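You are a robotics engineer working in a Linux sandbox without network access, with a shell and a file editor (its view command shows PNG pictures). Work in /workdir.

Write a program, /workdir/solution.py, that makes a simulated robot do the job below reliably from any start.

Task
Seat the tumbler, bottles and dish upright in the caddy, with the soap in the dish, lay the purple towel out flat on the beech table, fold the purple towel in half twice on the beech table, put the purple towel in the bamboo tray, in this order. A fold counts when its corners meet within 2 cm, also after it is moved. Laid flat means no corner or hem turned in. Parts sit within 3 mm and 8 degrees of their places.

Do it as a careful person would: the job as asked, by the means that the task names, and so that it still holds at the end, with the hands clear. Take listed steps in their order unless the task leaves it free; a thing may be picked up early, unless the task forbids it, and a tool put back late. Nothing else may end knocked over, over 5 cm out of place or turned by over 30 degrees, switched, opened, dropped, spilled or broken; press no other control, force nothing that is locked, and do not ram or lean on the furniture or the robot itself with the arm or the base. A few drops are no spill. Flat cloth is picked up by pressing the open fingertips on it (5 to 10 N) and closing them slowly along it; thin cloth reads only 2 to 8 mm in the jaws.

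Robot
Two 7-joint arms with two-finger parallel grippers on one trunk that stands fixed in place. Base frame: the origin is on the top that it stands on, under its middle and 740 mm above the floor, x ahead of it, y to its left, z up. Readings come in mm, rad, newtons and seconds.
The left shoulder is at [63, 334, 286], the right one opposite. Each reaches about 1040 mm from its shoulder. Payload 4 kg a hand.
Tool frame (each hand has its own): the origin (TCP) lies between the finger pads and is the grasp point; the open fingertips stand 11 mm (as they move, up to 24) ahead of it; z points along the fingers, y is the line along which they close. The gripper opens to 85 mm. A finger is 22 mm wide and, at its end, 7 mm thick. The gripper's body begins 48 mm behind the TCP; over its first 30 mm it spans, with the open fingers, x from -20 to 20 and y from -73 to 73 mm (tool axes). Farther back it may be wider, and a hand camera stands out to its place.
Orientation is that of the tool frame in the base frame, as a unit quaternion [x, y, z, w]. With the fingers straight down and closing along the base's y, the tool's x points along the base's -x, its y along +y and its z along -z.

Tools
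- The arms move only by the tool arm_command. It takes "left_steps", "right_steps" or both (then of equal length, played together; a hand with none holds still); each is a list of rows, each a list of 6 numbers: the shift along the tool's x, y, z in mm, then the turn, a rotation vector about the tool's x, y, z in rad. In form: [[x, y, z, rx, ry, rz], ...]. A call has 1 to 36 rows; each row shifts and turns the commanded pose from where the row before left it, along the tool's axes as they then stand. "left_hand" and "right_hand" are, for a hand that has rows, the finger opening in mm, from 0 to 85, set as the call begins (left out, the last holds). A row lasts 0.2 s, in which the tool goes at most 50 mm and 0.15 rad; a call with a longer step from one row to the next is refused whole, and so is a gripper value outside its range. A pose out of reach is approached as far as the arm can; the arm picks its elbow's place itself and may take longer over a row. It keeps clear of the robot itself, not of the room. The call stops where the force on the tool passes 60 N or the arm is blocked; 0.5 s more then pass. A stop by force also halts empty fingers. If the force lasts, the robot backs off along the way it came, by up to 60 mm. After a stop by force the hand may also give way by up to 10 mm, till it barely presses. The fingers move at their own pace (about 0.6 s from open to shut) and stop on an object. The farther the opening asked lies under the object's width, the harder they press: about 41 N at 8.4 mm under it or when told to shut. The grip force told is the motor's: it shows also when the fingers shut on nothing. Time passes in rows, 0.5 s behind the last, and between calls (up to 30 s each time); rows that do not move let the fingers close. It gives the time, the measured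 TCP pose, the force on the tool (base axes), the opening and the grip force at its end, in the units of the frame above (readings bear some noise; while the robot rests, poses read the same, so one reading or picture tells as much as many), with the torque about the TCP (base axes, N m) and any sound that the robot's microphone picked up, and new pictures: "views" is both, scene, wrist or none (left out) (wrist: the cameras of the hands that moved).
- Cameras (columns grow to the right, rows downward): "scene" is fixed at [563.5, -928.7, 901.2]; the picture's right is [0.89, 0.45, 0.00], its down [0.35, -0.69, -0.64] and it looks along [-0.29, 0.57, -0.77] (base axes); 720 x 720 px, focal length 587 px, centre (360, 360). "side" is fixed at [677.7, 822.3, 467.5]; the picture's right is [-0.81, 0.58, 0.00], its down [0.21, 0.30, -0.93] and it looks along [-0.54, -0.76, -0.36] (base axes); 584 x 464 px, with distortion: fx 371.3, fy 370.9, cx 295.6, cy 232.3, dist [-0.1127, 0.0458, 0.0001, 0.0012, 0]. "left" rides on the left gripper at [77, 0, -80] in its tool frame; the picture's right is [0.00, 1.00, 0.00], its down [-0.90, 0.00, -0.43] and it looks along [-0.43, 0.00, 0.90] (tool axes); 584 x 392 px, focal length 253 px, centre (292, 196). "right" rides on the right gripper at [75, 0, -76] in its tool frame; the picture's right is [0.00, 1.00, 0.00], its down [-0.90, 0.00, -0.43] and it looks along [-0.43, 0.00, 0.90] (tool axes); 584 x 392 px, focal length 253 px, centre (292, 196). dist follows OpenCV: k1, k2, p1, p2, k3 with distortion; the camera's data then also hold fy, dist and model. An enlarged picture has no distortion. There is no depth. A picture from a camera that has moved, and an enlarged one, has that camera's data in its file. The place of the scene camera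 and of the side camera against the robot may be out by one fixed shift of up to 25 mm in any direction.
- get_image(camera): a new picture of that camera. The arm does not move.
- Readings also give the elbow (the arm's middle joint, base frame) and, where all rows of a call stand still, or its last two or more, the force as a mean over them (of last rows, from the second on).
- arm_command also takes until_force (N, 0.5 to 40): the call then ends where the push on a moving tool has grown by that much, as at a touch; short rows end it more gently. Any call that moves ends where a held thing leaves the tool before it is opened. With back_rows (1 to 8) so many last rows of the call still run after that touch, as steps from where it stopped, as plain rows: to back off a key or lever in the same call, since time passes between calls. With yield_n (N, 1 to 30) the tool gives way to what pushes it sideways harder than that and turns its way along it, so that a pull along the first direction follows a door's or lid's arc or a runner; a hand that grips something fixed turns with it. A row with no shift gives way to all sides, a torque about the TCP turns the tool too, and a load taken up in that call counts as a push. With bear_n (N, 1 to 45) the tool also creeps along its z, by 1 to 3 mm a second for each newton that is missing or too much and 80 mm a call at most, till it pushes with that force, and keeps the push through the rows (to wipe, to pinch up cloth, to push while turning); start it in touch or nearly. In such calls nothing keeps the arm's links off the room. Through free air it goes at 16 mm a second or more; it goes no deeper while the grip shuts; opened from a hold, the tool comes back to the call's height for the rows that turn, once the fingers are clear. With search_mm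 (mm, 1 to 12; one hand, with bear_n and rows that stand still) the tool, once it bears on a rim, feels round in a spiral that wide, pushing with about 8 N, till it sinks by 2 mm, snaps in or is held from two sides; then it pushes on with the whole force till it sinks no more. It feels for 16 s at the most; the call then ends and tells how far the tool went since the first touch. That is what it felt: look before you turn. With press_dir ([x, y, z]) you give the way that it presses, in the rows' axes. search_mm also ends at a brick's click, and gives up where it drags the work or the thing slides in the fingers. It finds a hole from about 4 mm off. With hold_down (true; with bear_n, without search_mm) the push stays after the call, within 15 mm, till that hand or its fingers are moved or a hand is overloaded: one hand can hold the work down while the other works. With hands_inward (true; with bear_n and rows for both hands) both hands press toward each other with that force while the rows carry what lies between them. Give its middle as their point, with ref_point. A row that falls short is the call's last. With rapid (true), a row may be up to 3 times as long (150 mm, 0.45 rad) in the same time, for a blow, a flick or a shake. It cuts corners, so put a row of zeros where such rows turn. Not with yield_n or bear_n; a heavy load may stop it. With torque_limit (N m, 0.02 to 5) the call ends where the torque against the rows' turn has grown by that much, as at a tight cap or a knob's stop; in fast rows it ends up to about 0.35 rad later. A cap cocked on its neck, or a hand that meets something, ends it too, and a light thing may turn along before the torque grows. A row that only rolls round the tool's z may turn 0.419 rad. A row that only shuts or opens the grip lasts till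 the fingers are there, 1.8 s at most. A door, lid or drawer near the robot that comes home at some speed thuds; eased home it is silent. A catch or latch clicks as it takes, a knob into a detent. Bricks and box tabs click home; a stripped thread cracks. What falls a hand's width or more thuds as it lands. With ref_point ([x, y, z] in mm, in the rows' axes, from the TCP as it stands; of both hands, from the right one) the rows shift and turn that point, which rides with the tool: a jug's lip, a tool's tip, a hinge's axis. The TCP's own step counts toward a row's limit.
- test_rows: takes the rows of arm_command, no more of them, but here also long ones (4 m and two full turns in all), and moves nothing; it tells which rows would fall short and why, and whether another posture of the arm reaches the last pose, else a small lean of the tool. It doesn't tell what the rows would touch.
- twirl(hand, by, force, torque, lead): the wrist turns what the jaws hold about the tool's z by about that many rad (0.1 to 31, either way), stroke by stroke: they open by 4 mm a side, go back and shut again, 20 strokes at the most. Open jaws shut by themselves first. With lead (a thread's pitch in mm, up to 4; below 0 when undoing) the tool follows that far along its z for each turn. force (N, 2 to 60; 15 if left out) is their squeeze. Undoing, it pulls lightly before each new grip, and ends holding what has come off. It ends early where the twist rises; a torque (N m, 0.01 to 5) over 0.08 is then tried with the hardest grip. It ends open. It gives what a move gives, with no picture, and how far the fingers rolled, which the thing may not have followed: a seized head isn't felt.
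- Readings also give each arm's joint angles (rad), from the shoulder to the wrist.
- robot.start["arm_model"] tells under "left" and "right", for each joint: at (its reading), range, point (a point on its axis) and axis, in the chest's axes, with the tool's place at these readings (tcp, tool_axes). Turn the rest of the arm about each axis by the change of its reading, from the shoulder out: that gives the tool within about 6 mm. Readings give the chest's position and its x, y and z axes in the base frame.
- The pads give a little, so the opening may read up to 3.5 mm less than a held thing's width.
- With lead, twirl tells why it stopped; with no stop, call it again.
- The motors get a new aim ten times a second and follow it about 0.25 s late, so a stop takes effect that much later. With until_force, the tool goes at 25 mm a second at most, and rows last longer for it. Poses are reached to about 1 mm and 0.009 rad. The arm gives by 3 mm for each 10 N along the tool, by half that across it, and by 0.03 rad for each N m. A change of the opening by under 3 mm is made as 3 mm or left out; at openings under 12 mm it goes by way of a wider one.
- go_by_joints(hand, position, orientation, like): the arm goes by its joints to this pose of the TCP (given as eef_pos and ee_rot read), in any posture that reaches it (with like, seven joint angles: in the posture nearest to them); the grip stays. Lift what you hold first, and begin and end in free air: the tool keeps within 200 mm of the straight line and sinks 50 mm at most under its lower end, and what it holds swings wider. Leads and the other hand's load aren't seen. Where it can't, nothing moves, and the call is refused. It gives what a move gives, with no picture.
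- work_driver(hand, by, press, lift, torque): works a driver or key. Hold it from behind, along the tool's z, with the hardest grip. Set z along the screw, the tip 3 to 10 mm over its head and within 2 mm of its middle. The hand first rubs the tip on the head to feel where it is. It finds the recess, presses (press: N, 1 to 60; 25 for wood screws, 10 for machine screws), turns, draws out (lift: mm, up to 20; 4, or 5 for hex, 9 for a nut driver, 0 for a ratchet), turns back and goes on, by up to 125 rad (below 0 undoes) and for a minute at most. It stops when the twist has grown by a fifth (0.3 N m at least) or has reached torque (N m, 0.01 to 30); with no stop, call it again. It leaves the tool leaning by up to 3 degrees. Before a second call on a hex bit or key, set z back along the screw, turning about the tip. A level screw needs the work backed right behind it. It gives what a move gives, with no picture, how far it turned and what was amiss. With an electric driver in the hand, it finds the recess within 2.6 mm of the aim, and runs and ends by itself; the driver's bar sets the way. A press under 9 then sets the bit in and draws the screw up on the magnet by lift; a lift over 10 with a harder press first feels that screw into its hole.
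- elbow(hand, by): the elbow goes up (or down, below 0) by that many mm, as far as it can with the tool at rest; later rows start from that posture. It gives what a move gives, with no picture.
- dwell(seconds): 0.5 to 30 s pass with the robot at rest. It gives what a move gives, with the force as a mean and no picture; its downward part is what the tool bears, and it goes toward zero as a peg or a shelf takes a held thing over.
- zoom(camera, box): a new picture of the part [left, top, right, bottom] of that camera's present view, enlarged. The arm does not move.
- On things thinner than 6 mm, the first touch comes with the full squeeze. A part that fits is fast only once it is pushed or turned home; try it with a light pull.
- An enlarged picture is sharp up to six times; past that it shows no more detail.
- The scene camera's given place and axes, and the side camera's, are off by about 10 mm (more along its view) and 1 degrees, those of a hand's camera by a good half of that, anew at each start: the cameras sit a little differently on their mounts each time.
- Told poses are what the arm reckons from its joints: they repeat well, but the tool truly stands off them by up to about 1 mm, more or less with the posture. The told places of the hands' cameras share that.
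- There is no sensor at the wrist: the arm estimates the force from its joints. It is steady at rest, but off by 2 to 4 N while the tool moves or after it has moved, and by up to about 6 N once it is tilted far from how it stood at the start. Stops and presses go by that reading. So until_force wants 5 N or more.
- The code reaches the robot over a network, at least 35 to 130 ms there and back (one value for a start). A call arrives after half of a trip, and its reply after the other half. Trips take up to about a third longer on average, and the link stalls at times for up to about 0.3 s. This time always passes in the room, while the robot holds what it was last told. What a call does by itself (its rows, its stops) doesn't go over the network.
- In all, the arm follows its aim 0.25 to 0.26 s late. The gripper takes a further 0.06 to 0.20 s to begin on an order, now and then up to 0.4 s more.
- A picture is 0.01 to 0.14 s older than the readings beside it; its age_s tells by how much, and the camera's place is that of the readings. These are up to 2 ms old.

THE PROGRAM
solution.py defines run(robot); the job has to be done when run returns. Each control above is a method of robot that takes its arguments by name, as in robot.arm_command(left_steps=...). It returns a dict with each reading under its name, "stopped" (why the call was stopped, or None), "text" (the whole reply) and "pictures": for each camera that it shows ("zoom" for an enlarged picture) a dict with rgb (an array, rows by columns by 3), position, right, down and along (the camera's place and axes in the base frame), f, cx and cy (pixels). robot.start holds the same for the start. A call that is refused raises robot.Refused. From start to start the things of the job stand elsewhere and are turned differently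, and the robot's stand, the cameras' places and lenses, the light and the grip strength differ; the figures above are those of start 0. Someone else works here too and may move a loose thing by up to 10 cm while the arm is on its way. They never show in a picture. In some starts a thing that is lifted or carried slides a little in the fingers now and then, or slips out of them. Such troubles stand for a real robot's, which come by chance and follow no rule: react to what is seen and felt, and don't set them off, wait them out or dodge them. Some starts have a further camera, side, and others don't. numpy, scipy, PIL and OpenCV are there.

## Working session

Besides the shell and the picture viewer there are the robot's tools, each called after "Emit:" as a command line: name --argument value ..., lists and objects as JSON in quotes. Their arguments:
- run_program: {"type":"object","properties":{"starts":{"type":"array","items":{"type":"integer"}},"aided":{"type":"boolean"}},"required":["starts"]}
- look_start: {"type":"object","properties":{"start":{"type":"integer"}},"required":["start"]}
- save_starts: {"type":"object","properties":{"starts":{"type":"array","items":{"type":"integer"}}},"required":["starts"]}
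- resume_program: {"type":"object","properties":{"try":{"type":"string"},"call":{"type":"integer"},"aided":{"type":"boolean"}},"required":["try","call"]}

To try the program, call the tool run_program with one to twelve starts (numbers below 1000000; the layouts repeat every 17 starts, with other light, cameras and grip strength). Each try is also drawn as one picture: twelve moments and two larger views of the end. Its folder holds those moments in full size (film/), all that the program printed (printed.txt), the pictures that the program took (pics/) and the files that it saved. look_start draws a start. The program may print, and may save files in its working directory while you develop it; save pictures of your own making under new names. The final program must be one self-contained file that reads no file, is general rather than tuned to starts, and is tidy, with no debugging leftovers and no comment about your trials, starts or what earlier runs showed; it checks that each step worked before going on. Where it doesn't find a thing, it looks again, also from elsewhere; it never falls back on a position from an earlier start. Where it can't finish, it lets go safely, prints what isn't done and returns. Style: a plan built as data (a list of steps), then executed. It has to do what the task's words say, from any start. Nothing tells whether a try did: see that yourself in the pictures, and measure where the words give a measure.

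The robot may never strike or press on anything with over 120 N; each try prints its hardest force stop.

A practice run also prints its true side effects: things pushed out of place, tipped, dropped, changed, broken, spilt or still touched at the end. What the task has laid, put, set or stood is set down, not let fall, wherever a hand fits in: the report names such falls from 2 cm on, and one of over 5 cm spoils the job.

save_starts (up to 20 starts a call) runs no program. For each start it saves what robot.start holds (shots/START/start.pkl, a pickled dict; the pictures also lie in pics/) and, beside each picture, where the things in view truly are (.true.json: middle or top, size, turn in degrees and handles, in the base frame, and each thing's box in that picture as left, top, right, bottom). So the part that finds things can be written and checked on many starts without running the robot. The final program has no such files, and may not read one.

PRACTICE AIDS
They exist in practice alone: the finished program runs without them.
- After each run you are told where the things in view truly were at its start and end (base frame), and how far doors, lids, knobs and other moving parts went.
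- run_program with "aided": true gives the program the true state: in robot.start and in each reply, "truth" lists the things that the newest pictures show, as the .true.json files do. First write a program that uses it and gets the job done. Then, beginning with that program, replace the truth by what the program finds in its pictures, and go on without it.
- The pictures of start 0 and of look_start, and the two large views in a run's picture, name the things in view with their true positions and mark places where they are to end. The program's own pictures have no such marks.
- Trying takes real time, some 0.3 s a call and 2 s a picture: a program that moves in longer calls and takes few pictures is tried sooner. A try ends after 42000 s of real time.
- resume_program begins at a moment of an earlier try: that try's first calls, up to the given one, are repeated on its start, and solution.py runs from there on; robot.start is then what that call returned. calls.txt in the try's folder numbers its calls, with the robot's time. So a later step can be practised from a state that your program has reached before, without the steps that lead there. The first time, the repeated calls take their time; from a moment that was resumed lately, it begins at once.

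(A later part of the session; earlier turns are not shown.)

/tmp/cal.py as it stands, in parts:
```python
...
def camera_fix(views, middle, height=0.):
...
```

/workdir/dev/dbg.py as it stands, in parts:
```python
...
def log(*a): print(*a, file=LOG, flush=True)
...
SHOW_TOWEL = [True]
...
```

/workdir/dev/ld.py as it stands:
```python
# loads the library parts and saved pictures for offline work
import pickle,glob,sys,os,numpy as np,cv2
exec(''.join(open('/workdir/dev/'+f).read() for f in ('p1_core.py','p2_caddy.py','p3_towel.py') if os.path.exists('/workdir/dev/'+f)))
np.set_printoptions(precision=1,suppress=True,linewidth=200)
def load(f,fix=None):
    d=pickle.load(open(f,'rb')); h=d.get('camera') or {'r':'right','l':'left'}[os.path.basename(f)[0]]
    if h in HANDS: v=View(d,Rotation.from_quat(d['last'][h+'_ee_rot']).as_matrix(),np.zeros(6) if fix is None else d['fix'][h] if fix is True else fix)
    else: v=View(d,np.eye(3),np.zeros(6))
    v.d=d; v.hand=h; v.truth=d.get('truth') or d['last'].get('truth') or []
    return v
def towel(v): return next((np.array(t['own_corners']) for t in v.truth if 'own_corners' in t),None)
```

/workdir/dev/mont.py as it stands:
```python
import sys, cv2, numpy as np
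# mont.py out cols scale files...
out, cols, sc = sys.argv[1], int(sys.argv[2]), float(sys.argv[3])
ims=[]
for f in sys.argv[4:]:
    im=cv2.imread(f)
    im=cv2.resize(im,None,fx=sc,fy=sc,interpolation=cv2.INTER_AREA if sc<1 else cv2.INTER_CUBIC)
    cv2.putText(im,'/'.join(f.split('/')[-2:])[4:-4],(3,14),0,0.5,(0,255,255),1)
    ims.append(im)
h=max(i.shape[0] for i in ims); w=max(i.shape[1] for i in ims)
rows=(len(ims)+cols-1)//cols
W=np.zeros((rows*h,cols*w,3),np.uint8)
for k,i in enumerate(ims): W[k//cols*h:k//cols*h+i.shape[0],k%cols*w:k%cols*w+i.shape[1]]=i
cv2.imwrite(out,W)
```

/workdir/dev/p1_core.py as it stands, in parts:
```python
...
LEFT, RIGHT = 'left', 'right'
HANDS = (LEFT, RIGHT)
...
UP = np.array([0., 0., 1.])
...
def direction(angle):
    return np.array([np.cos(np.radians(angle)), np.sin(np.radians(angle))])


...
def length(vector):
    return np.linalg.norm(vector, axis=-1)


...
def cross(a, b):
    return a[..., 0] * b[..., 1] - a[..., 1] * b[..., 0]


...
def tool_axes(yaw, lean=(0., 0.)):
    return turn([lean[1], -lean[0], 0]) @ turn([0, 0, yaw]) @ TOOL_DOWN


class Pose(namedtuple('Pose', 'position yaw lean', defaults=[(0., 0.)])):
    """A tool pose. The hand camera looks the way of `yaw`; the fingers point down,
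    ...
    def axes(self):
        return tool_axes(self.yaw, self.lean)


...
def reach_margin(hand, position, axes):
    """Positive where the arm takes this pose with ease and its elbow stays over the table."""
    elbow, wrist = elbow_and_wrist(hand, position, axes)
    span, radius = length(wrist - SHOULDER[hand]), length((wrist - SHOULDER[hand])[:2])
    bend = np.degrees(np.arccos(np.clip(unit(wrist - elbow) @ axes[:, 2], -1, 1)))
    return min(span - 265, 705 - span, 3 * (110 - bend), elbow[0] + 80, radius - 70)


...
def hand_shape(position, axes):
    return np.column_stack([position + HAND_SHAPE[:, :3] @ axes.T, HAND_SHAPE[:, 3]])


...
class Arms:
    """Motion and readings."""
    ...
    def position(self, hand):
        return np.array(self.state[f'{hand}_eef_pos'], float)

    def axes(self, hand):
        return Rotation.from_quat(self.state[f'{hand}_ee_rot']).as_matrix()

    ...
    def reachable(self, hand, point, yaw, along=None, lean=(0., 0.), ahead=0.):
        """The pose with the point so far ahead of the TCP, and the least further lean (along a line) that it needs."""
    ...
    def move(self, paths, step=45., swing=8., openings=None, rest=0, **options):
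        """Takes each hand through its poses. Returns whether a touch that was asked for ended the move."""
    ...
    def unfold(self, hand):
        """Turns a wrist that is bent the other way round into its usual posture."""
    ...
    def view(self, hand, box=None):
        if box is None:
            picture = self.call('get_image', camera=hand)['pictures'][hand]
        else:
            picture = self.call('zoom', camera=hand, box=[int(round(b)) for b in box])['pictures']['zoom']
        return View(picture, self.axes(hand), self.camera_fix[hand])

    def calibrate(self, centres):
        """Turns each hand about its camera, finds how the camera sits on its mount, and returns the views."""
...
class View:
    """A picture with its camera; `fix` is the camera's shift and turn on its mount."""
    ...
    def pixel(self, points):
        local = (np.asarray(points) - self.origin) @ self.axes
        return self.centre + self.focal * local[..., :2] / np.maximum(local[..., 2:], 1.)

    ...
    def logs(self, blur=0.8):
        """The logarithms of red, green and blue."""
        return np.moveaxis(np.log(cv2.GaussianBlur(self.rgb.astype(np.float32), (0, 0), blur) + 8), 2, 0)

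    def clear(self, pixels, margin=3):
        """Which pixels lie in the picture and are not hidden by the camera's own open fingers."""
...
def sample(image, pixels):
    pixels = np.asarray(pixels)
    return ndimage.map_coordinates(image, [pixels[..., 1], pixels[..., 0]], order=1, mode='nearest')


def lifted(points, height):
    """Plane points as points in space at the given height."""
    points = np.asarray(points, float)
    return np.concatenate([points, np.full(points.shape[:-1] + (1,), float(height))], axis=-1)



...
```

View /tmp/a.png

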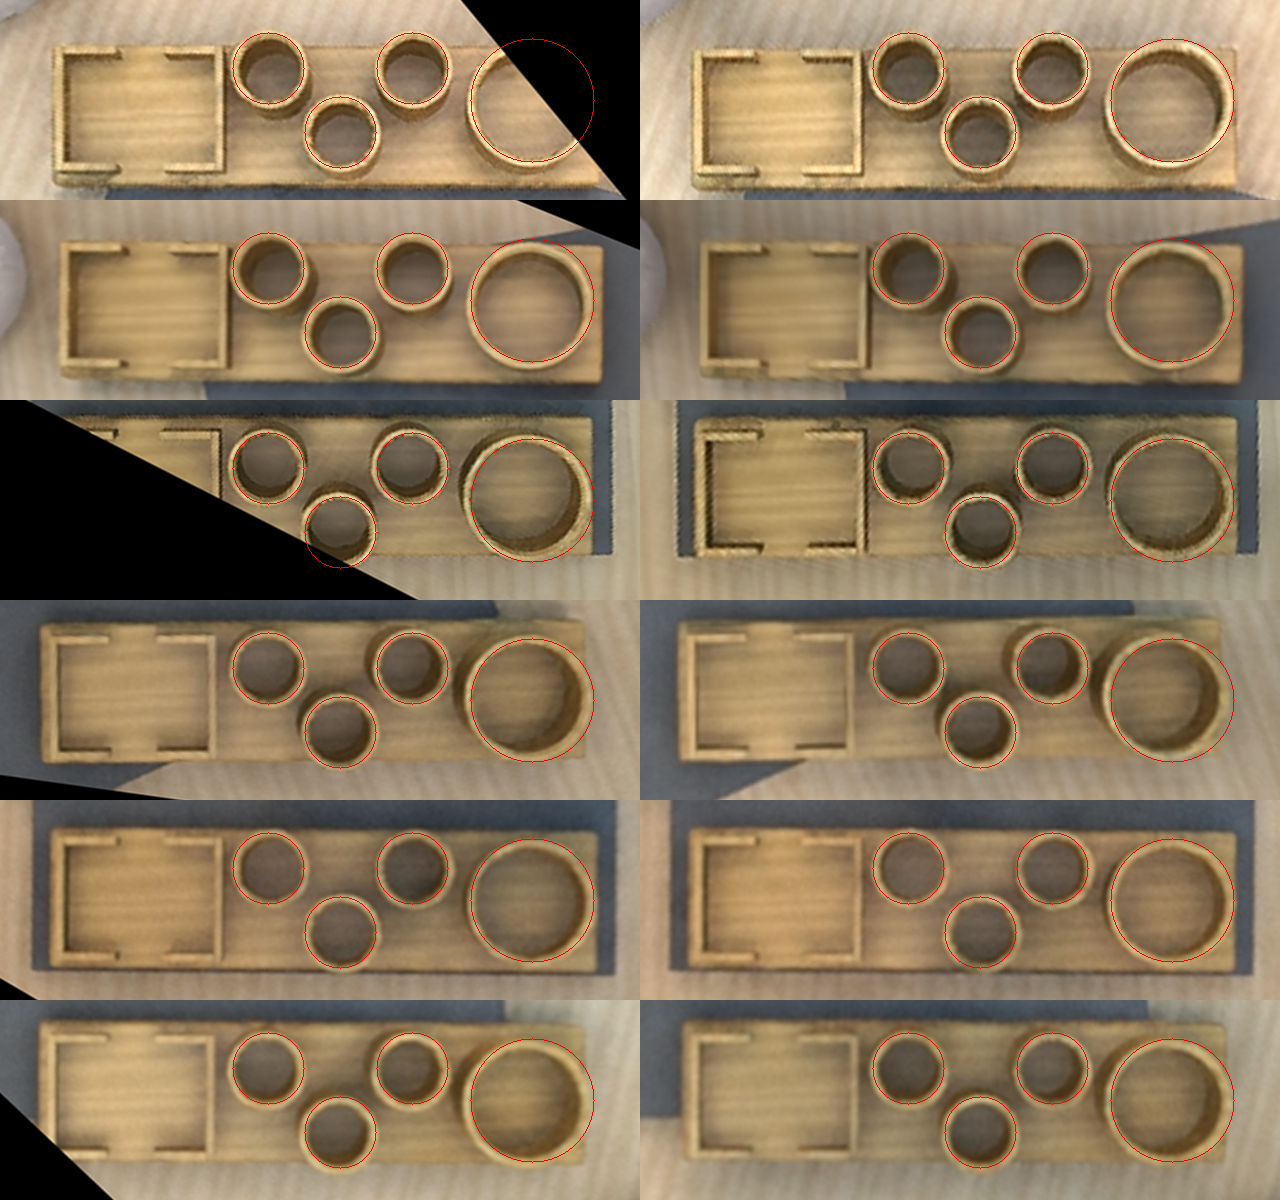

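```bash
cd /workdir
cat > dev/x13.py <<'E'

def cam_pose(arms, hand, target, dist, tilt, az, yaw=None):
    """camera at dist from target, `tilt` off vertical, standing on the side `az`."""
    off = np.array([75., 0, -76]); c = np.array(target, float) + dist * np.r_[np.sin(np.radians(tilt)) * direction(az), np.cos(np.radians(tilt))]
    yaw = az + 180; lean = max(tilt - 30, -10) * direction(yaw)
    return Pose(c - tool_axes(yaw, lean) @ off, yaw, lean)
def shot(arms, target, size, name):
    v = View(arms.robot.start['pictures'][RIGHT], np.eye(3), np.zeros(6)); R = arms.axes(RIGHT)
    R0 = Rotation.from_quat(arms.robot.start['right_ee_rot']).as_matrix(); fix = arms.camera_fix[RIGHT]
    v.origin = arms.position(RIGHT) + R @ (R0.T @ (v.told_origin - arms.robot.start['right_eef_pos']) + fix[:3]); v.axes = R @ R0.T @ v.told_axes
    c = v.pixel(np.array(target, float)); h = max(33, v.focal * size / 2 / length(v.origin - target)); w = h * 584 / 392
    c = np.clip(c, (w, h), (584 - w, 392 - h)); log(name, c, h)
    arms.view(RIGHT, [c[0] - w, c[1] - h, c[0] + w, c[1] + h])
def run(robot):
    arms = Arms(robot); SHOW_TOWEL[0] = False
    try:
        for h in HANDS: arms.unfold(h)
        arms.calibrate({RIGHT: np.array([350, -480, 380.]), LEFT: np.array([380, 60, 380.])}); log('FIX', {h: f.round(2).tolist() for h, f in arms.camera_fix.items()})
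        arms.move({LEFT: arms.reachable(LEFT, (400, 300, 330), 180)})
        T = [t for t in robot.start['truth'] if 'tilt' in t]; cd = T[0]; u = np.r_[direction(cd['yaw'] + 90), 0]; c = np.array(cd['centre'])
        jobs = [(c - 94 * u, 90, 'seat'), (c + 10 * u + 10 * UP, 100, 'rings'), (c + 105 * u + 10 * UP, 90, 'big')] + [(np.array(t['centre']), 110, t['name']) for t in T[1:7]]
        for target, size, name in jobs:
            for dist, tilt, az in ((260, 8, 0), (300, 62, -70 if name in ('seat', 'rings', 'big') else -30)):
                for daz in (0, -20, 20, -40, 40, -60):
                    p = cam_pose(arms, RIGHT, target, dist, tilt, az + daz)
                    if reach_margin(RIGHT, p.position, p.axes) > -20 and hand_shape(p.position, p.axes)[:, 2].min() > 125: break
                else: log('skip', name, tilt); continue
                try: arms.move({RIGHT: p}, rest=1); shot(arms, target, size, name)
                except Trouble as t: log('T', t)
    except Exception as t:
        log('TROUBLE', traceback.format_exc()); print('failed', str(t)[:80])
E
cat dev/p1_core.py dev/dbg.py dev/x13.py > solution.py; cat /tmp/dry/t1.py
```

```text
import sys; sys.path[:0]=['/workdir','/workdir/dev']
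import fake, solution as S, numpy as np, traceback
for k in map(int,sys.argv[1:]):
    r=fake.Robot(k); arms=S.Arms(r); low,high,tray=S.true_lane(arms); w=S.TowelWork(arms,low,high)
    cd=S.truth(arms,'caddy')[0]; ax = S.direction(cd['yaw'] + (90 if cd['size'][1] > cd['size'][0] else 0))
    arms.obstacles = np.vstack([S.TRUNK_SHAPE, S.balls((*(cd['centre'][:2] - 110 * ax), 20), (*(cd['centre'][:2] + 110 * ax), 20), 45)])
    S.align=lambda v,m:np.zeros(6); S.scene=lambda a:None
    print('== start',k,round(low),round(high))
    def T(name,f):
        try: f()
        except S.Trouble as t: print('  TROUBLE',name,t,[ (x.name,x.lineno) for x in traceback.extract_tb(t.__traceback__)][2:-1])
    for h in S.HANDS: arms.unfold(h)
    T('cal',lambda:arms.calibrate({S.RIGHT: np.array([350, -480, 380.]), S.LEFT: np.array([380, 60, 380.])}))
    r.size=(300,200); r.mid=(302,(low+high)/2)
    
    ob=w.lay_by_ear
    def lbe():
        h=arms.position('right')[:2]; r.size=(500,300); r.turn=45; r.mid=h+(-150,210)+250*S.direction(45)-150*S.direction(135)
        ob(); r.turn=0
    w.lay_by_ear=lbe
    T('open',lambda:w.open_up(w.survey(),0)); r.turn=0
    r.size=(490,300); r.mid=(320,w.flat_y)
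    o=w.survey()
    for e in o.edges()[::2]:
        T('lay %s'%(np.round((e.start+e.end)/2)),lambda:(lambda p: w.drape(p[0],30*p[1]))(w.plan_lay(o,e)))
    r.size=(490,300); r.mid=(380,w.flat_y); o2=w.survey(); e=min(o2.edges(),key=lambda e:e.start[0]+e.end[0]); T('drag',lambda:w.draw_back(e))
    sv=w.survey; seq=iter([((250,300),(415,w.flat_y)),((250,150),(415,high-175)),((250,150),tray['top'][:2])])
    def survey(*a): r.size,r.mid=next(seq); return sv(*a)
    w.survey=survey; S.gaps=lambda a:''
    T('folds',lambda:S.folds(w,o,tray,k%6))
```

Emit:
run_program --starts '[0,10]' --aided true

```text
start 0: the program ran to its end; ended at 72 s after 45 calls; force stops 0; side effects: none; picture: runs/013_start0/film.png
truly, at the start (base frame, mm): bamboo caddy middle [273.0, -367.0, 22.0], turned -72.0 degrees; teal tumbler middle [206.0, -563.0, 50.0], turned -65.0 degrees; travel bottle middle [280.0, -485.0, 47.0], turned 92.0 degrees; travel bottle middle [292.0, -544.0, 47.0], turned 147.0 degrees; travel bottle middle [409.0, -617.0, 15.0], turned -173.0 degrees; china soap dish middle [474.0, -509.0, 15.0], turned 9.0 degrees; pink guest soap middle [357.0, -483.0, 20.0], turned 92.0 degrees; purple towel middle [302.0, -131.0, 22.0], its own corners [[408.0, -120.0, 3.0], [247.0, -200.0, 3.0], [180.0, -143.0, 14.0], [431.0, -62.0, 5.0]], 25% lying open; beech table top [180.0, -105.0, 0.0], turned 90.0 degrees; towel tray top [390.0, 270.0, 6.0], turned 80.0 degrees
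truly, at the end (base frame, mm): bamboo caddy middle [273.0, -367.0, 22.0], turned -72.0 degrees; teal tumbler middle [206.0, -563.0, 50.0], turned -65.0 degrees; travel bottle middle [280.0, -485.0, 47.0], turned 92.0 degrees; travel bottle middle [292.0, -544.0, 47.0], turned 147.0 degrees; travel bottle middle [409.0, -617.0, 15.0], turned -173.0 degrees; china soap dish middle [474.0, -509.0, 15.0], turned 9.0 degrees; pink guest soap middle [357.0, -483.0, 20.0], turned 92.0 degrees; purple towel middle [302.0, -131.0, 22.0], its own corners [[408.0, -120.0, 3.0], [247.0, -200.0, 3.0], [180.0, -143.0, 14.0], [431.0, -62.0, 5.0]], 25% lying open; beech table top [180.0, -105.0, 0.0], turned 90.0 degrees; towel tray top [390.0, 270.0, 6.0], turned 80.0 degrees; grey parts board middle [331.0, -464.0, 3.0], turned 92.0 degrees; bamboo tray middle [390.0, 270.0, 18.0], turned 80.0 degrees

start 10: the program ran to its end; ended at 66 s after 42 calls; force stops 0; side effects: none; picture: runs/013_start10/film.png
truly, at the start (base frame, mm): bamboo caddy middle [282.0, -350.0, 20.0], turned -89.0 degrees; teal tumbler middle [242.0, -472.0, 50.0], turned -117.0 degrees; travel bottle middle [540.0, -600.0, 41.0], turned -131.0 degrees; travel bottle middle [214.0, -635.0, 15.0], turned -3.0 degrees; travel bottle middle [415.0, -563.0, 47.0], turned 178.0 degrees; china soap dish middle [516.0, -462.0, 15.0], turned 0.0 degrees; pink guest soap middle [365.0, -514.0, 20.0], turned 175.0 degrees; purple towel middle [302.0, -131.0, 22.0], its own corners [[408.0, -120.0, 3.0], [247.0, -200.0, 3.0], [180.0, -143.0, 14.0], [431.0, -62.0, 5.0]], 25% lying open; beech table top [180.0, -105.0, 0.0], turned 90.0 degrees; towel tray top [385.0, 258.0, 6.0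], turned 89.0 degrees; grey parts board middle [370.0, -475.0, 3.0], turned 90.0 degrees
truly, at the end (base frame, mm): bamboo caddy middle [282.0, -350.0, 20.0], turned -89.0 degrees; teal tumbler middle [294.0, -455.0, 50.0], turned -117.0 degrees; travel bottle middle [540.0, -600.0, 41.0], turned -131.0 degrees; travel bottle middle [214.0, -635.0, 15.0], turned -3.0 degrees; travel bottle middle [415.0, -563.0, 47.0], turned 178.0 degrees; china soap dish middle [516.0, -462.0, 15.0], turned 0.0 degrees; pink guest soap middle [365.0, -514.0, 20.0], turned 175.0 degrees; purple towel middle [302.0, -131.0, 22.0], its own corners [[408.0, -120.0, 3.0], [247.0, -200.0, 3.0], [180.0, -143.0, 14.0], [431.0, -62.0, 5.0]], 25% lying open; beech table top [180.0, -105.0, 0.0], turned 90.0 degrees; towel tray top [385.0, 258.0, 6.0], turned 89.0 degrees; grey parts board middle [370.0, -475.0, 3.0], turned 90.0 degrees; bamboo tray middle [385.0, 258.0, 18.0], turned 89.0 degrees
```

```bash
cd /workdir; python dev/mont.py /tmp/a.png 3 0.9 $(ls runs/013_start0/*shot.png | head -9); python dev/mont.py /tmp/b.png 3 0.9 $(ls runs/013_start0/*shot.png | tail -n +10); grep -v calibrate runs/013_start10/log.txt | cut -c1-100 | head -60; python - <<'E'
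exec(open('/workdir/dev/ld.py').read())
for f in sorted(glob.glob('runs/013_start10/*.pkl')):
    v=load(f); print(f[-16:],[t['centre'] for t in v.truth if 'tumbler' in t['name']], v.d['last']['right_eef_pos'])
E
```

```text
FIX {'left': [-3.14, 3.39, 2.84, 0.96, -0.51, 0.45], 'right': [1.41, 8.36, -0.81, 0.29, 0.57, 0.1]}
013_ t27 L[400, 301, 329]w85.3F1   
skip seat 8
014_ t29 R[242, -502, 137]w85.3F4   
seat [284.7 215.5] 37.302559569079406
015_shot PIC right
016_ t32 R[267, -349, 199]w85.3F2   
rings [283.4 163.5] 47.78943201701519
017_shot PIC right
018_ t36 R[347, -502, 146]w85.3F2   
rings [284.2 216.7] 41.320864395471844
019_shot PIC right
020_ t39 R[362, -348, 199]w85.3F4   
big [282.7 164. ] 42.9192754480847
021_shot PIC right
022_ t42 R[442, -500, 146]w85.3F2   
big [284.8 217.4] 37.230660693977356
023_shot PIC right
024_ t45 R[218, -473, 220]w85.3F4   
teal tumbler [282.9 164.7] 52.34941020731026
025_shot PIC right
026_ t49 R[381, -552, 166]w85.3F1   
teal tumbler [283.6 216.5] 45.57070221889973
027_shot PIC right
028_ t51 R[516, -601, 212]w85.3F2   
029_raise_elbow t53 R[516, -601, 211]w85.3F3   
travel bottle [282.7 165.2] 52.3125792448022
030_shot PIC right
skip travel bottle 62
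031_ t55 R[189, -635, 186]w85.3F3   
travel bottle [282.1 163.9] 52.22830332704344
032_shot PIC right
skip travel bottle 62
033_ t57 R[391, -563, 216]w85.3F2   
travel bottle [282.9 165.1] 52.485550691758746
034_shot PIC right
035_ t60 R[573, -536, 163]w85.3F1   
travel bottle [284.7 216.8] 45.54057821748551
036_shot PIC right
037_ t62 R[491, -462, 185]w85.3F3   
china soap dish [282.  163.4] 52.333128383710275
038_shot PIC right
skip china soap dish 62
039_ t64 R[341, -513, 189]w85.3F4   
pink guest soap [284.6 165.9] 52.384060388887576
040_shot PIC right
041_ t66 R[504, -594, 135]w85.3F1   
pink guest soap [284.5 217. ] 45.623184479231824
042_shot PIC right
02_calibrate.pkl [[242.0, -472.0, 50.0]] [314.7, -534.7, 290.5]
03_calibrate.pkl [[242.0, -472.0, 50.0]] [314.7, -534.7, 290.5]
05_calibrate.pkl [[242.0, -472.0, 50.0]] [279.1, -475.5, 295.1]
06_calibrate.pkl [[242.0, -472.0, 50.0]] [279.1, -475.5, 295.1]
08_calibrate.pkl [[242.0, -472.0, 50.0]] [305.6, -423.9, 295.3]
09_calibrate.pkl [[242.0, -472.0, 50.0]] [305.6, -423.9, 295.3]
11_calibrate.pkl [[242.0, -472.0, 50.0]] [375.9, -419.8, 290.3]
12_calibrate.pkl [[242.0, -472.0, 50.0]] [375.9, -419.8, 290.3]
t10/015_shot.pkl [[294.0, -455.0, 50.0]] [241.8, -502.5, 136.6]
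t10/017_shot.pkl [[294.0, -455.0, 50.0]] [266.9, -349.2, 199.0]
t10/019_shot.pkl [[294.0, -455.0, 50.0]] [346.7, -501.6, 146.2]
t10/021_shot.pkl [[294.0, -455.0, 50.0]] [362.2, -347.9, 199.4]
t10/023_shot.pkl [[294.0, -455.0, 50.0]] [442.4, -499.5, 145.7]
t10/025_shot.pkl [[294.0, -455.0, 50.0]] [217.6, -472.6, 219.8]
t10/027_shot.pkl [[294.0, -455.0, 50.0]] [381.0, -552.3, 166.0]
t10/030_shot.pkl [[294.0, -455.0, 50.0]] [515.5, -600.7, 210.8]
t10/032_shot.pkl [[294.0, -455.0, 50.0]] [188.9, -635.4, 185.5]
t10/034_shot.pkl [[294.0, -455.0, 50.0]] [391.3, -563.2, 216.1]
t10/036_shot.pkl [[294.0, -455.0, 50.0]] [573.4, -536.4, 163.2]
t10/038_shot.pkl [[294.0, -455.0, 50.0]] [490.6, -462.5, 185.1]
t10/040_shot.pkl [[294.0, -455.0, 50.0]] [341.2, -513.1, 189.4]
t10/042_shot.pkl [[294.0, -455.0, 50.0]] [504.4, -594.2, 134.9]
```

View /tmp/a.png

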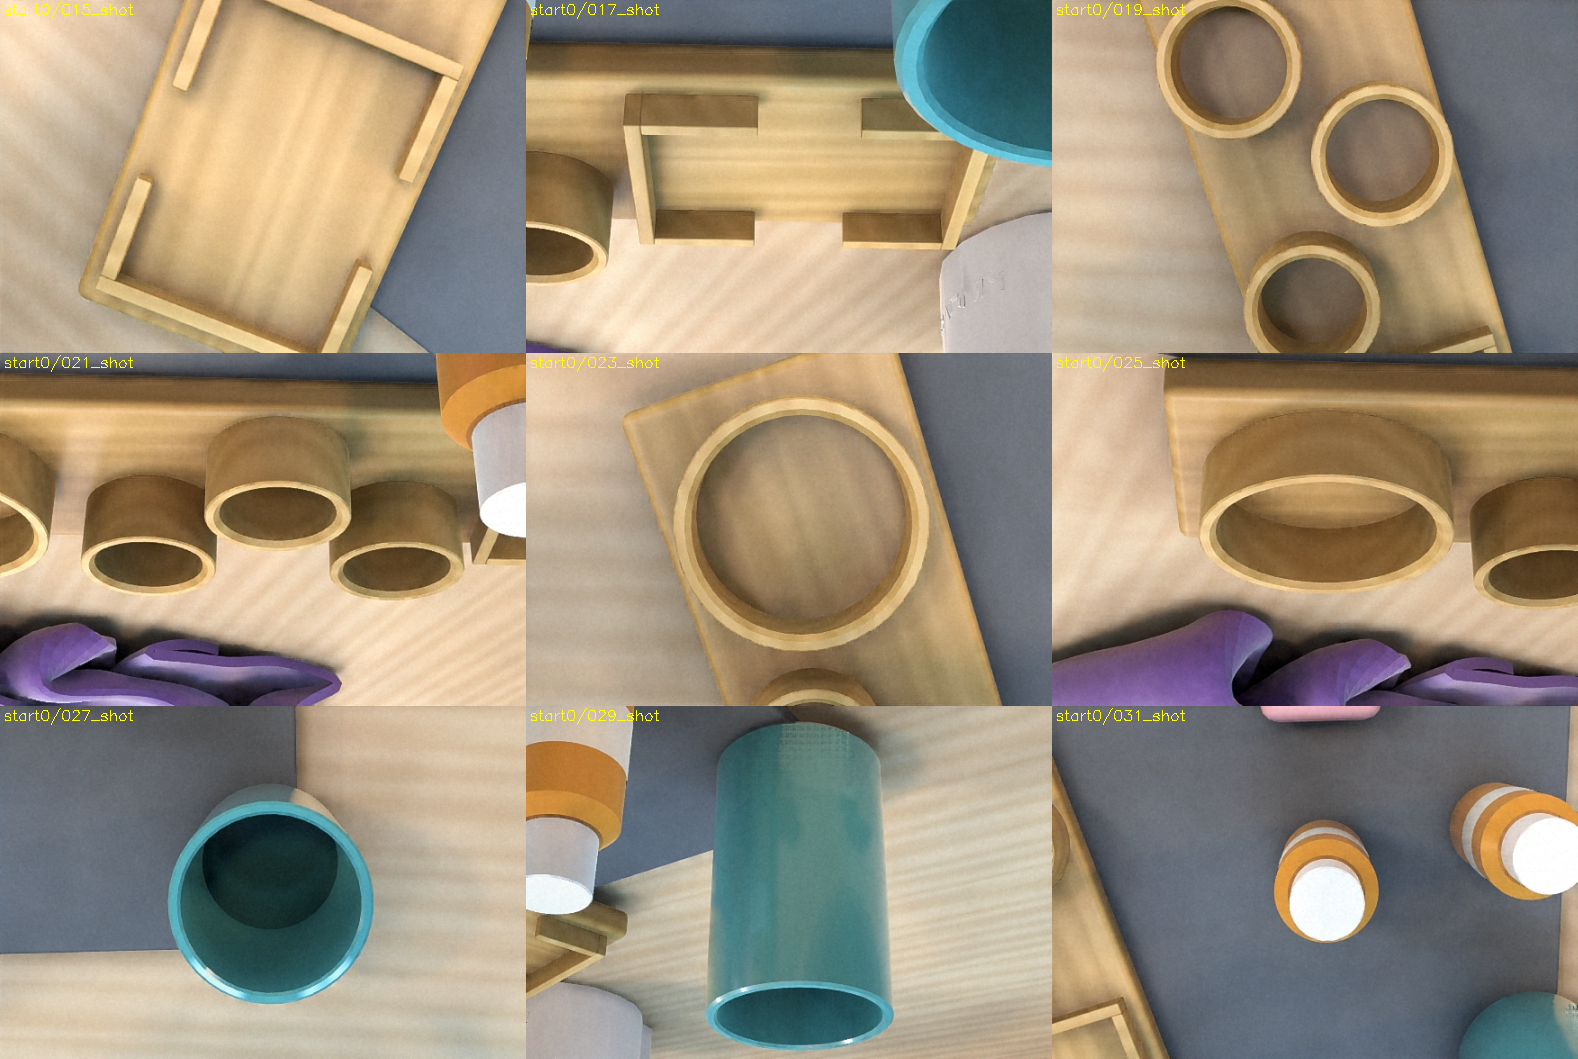

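View /tmp/b.png

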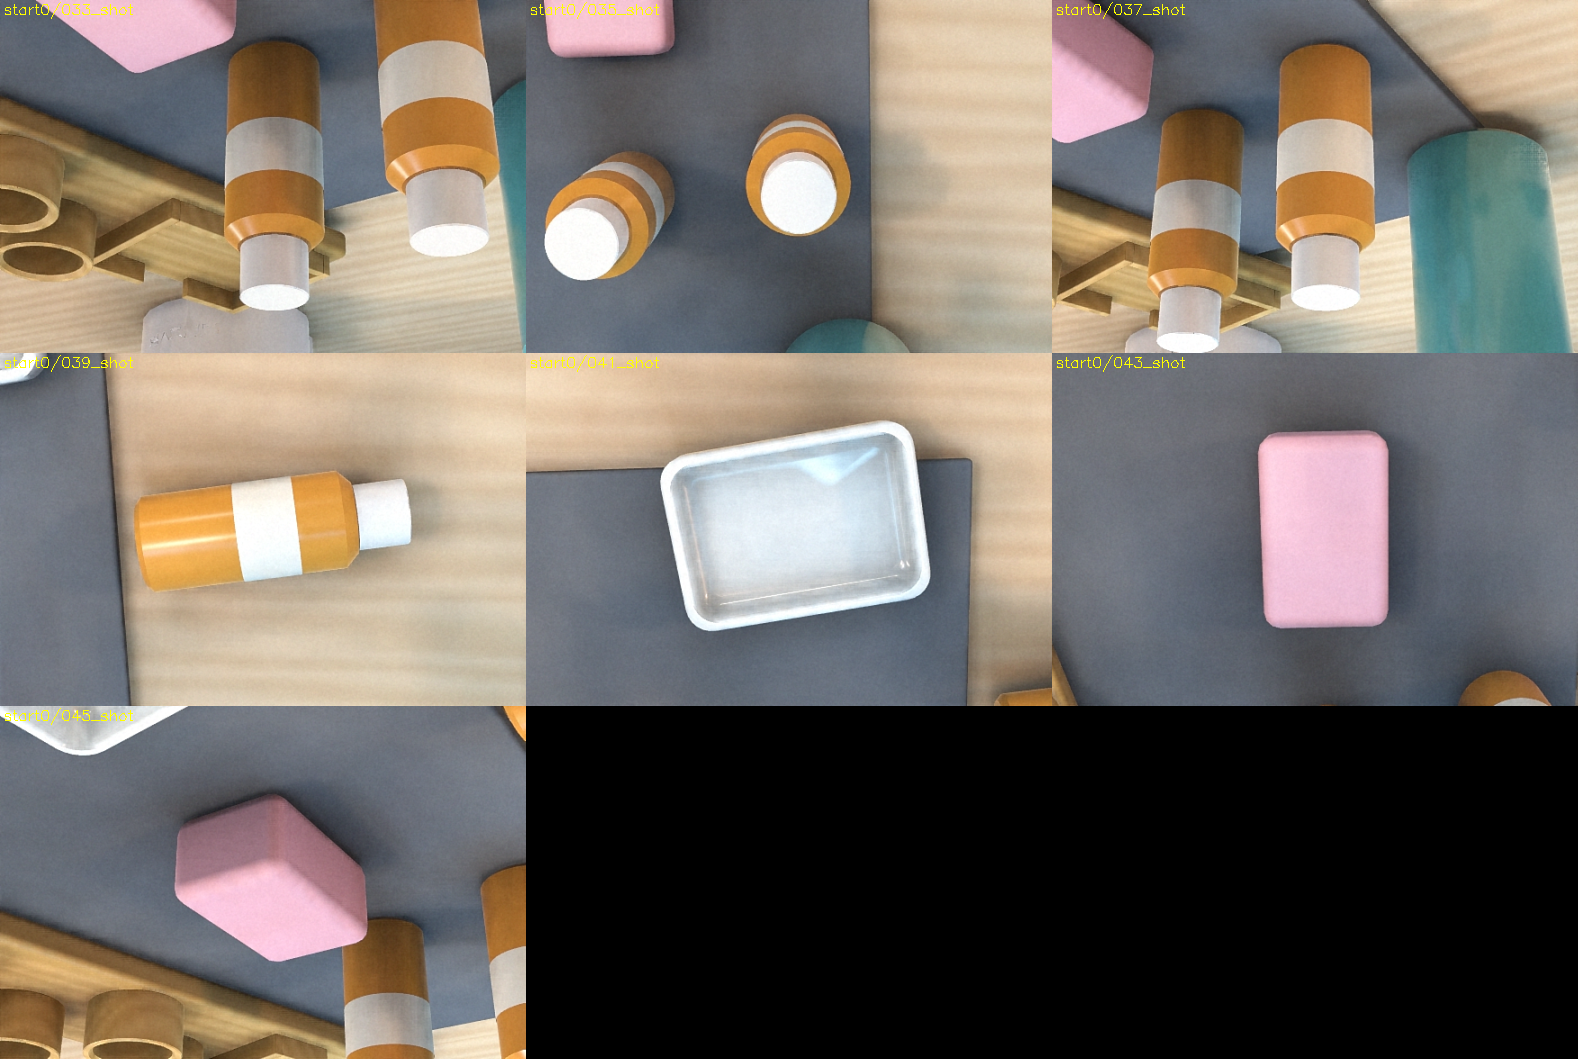

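```bash
cd /workdir; cat > /tmp/geo.py <<'E'
exec(open('/workdir/dev/ld.py').read())
def rect(v,o,u,w,x0,x1,y0,y1,sc):
    X,Y=np.meshgrid(np.arange(x0,x1,1/sc),np.arange(y1,y0,-1/sc))
    im=cv2.remap(v.rgb,v.pixel(o+X[...,None]*u+Y[...,None]*w).astype(np.float32),None,cv2.INTER_CUBIC)
    for x in range(int(np.ceil(x0/5))*5,int(x1),5):
        cv2.line(im,(int((x-x0)*sc),0),(int((x-x0)*sc),6+6*(x%10==0)),(255,0,0))
        if x%20==0: cv2.putText(im,str(x),(int((x-x0)*sc)-8,24),0,.4,(255,0,0))
    for y in range(int(np.ceil(y0/5))*5,int(y1),5):
        cv2.line(im,(0,int((y1-y)*sc)),(6+6*(y%10==0),int((y1-y)*sc)),(255,0,0))
        if y%20==0: cv2.putText(im,str(y),(14,int((y1-y)*sc)+4),0,.4,(255,0,0))
    return im
L=lambda n:load(f'runs/013_start0/{n:03d}_shot.pkl',True)
u=np.r_[direction(18),0]; w=np.r_[direction(108),0]; c=np.array([273,-367,0.])
A=[rect(L(15),c+24*UP,u,w,-150,-50,-40,40,5),rect(L(19),c+38*UP,u,w,-50,70,-40,40,5),rect(L(23),c+38*UP,u,w,70,150,-40,40,5)]
ub=np.r_[direction(-83),0]
B=[rect(L(39),np.array([409,-617,15.]),ub,np.cross(UP,ub),-50,50,-40,40,5),rect(L(41),np.array([474,-509,23.]),np.r_[direction(99),0],np.r_[direction(189),0],-50,50,-40,40,5),rect(L(43),np.array([357,-483,30.]),np.r_[direction(2),0],np.r_[direction(92),0],-50,50,-40,40,5)]
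C=[rect(L(17),c-31.5*w,u,UP,-150,-50,-5,45,5),rect(L(21),c-16*w,u,UP,-50,70,-5,45,5),rect(L(25),c-37*w,u,UP,70,150,-5,45,5)]
cv2.imwrite('/tmp/a.png',np.vstack([np.hstack(A),np.hstack(B),np.hstack(C)])[:,:,::-1])
E
python /tmp/geo.py
```

```text
(no output)
```

View /tmp/a.png

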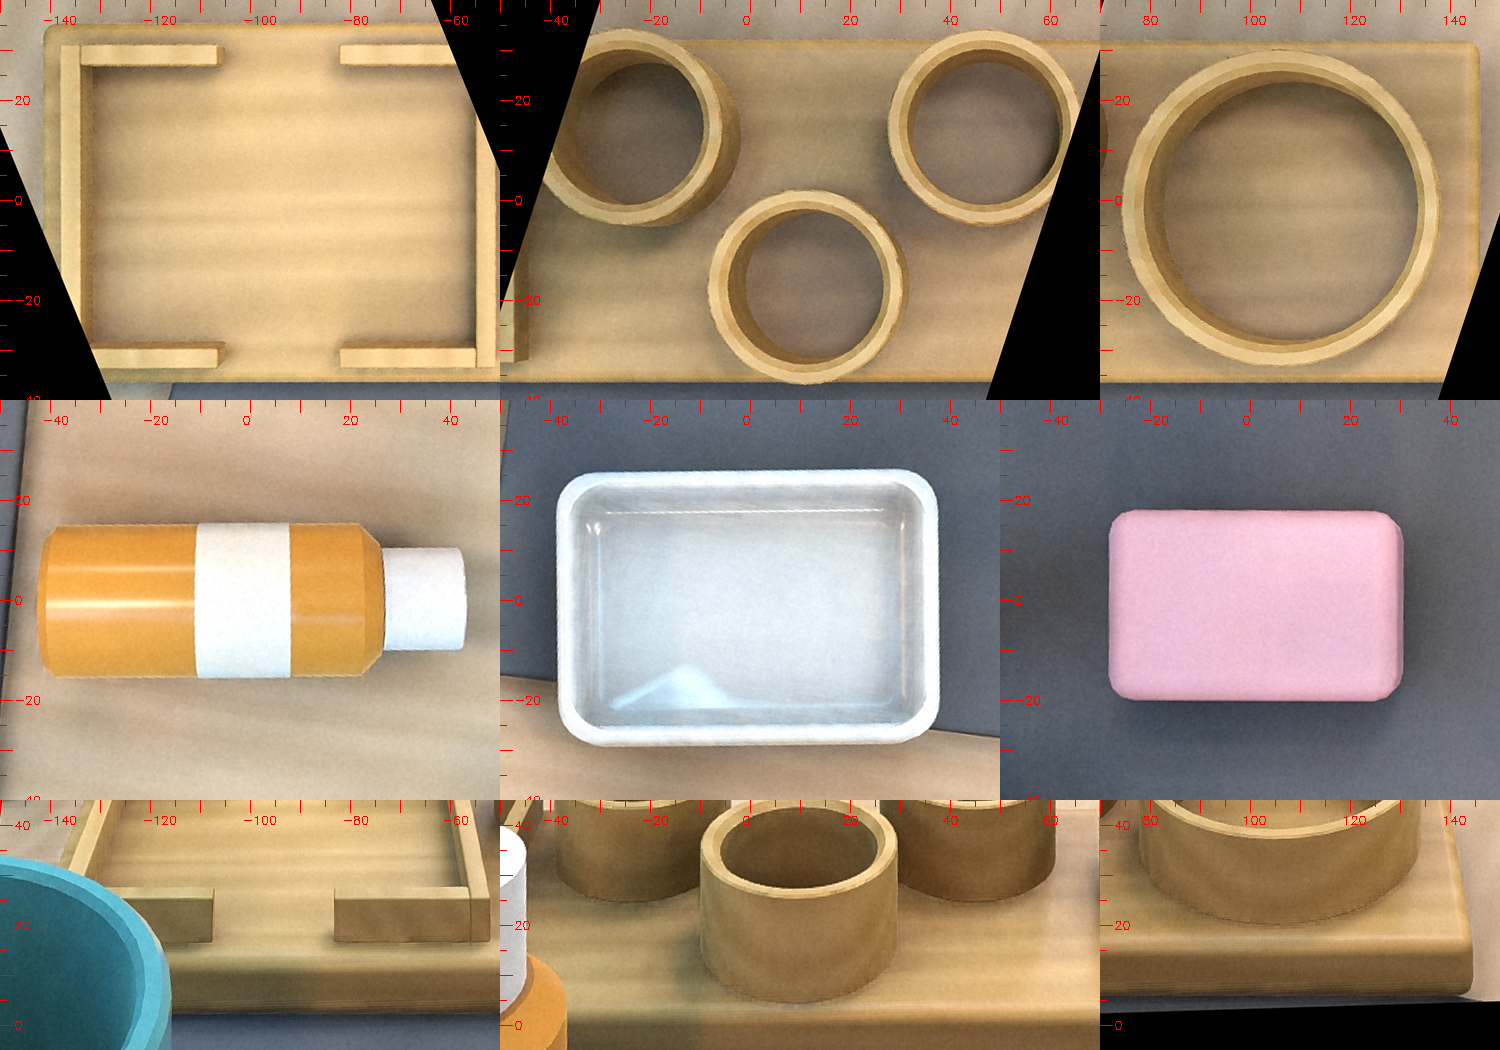

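```bash
cd /workdir
cat > /tmp/col.py <<'E'
exec(open('/workdir/dev/ld.py').read())
T=[]
for k in range(12):
    v=load(f'runs/004_start{k}/r1.pkl'); lg=v.logs()
    X,Y=np.meshgrid(np.arange(100,560,8.),np.arange(-650,-200,8.)); px=v.pixel(lifted(np.stack([X,Y],-1),0)); px=px[v.clear(px)]
    s=np.array([sample(l,px) for l in lg]); ref=np.median(s[:,s[0]>np.median(s[0])],axis=1); print(k,np.exp(ref)-8,(ref-ref[1])*100)
    r,g,b=lg-ref[:,None,None]
    im=v.rgb//2
    im[(g-r>0.5)]=(0,255,255)
    im[(r+b-2*g>0.25)&(b-r<0.45)&(b-r>0)]=(255,0,255)
    im[(2*r-g-b+0.3*r>0.75)]=(255,128,0)
    im[(b>0.0)&(b-r>0.2)&(r+b-2*g<0.2)]=(255,255,255)
    T.append(im[:300,40:540])
cv2.imwrite('/tmp/a.png',np.vstack([np.hstack(T[i:i+3]) for i in range(0,12,3)])[:,:,::-1])
E
python /tmp/col.py
```

```text
0 [234.1 208.8 176.8] [ 11.   0. -16.]
1 [182.3 161.7 137.5] [ 11.5   0.  -15.4]
2 [177.7 167.7 140.9] [  5.5   0.  -16.6]
3 [188.3 170.5 146.5] [  9.5   0.  -14.4]
4 [173.4 154.3 129. ] [ 11.1   0.  -17. ]
5 [185.9 167.2 139.8] [ 10.2   0.  -17. ]
6 [177.2 151.7 126.5] [ 14.9   0.  -17.2]
7 [192.8 178.4 152.3] [  7.4   0.  -15.1]
8 [184.7 166.8 142.9] [  9.7   0.  -14.7]
9 [173.4 154.5 131.6] [ 11.    0.  -15.2]
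10 [172.  164.  143.7] [  4.5   0.  -12.6]
11 [158.6 141.6 118.4] [ 10.7   0.  -16.8]
```

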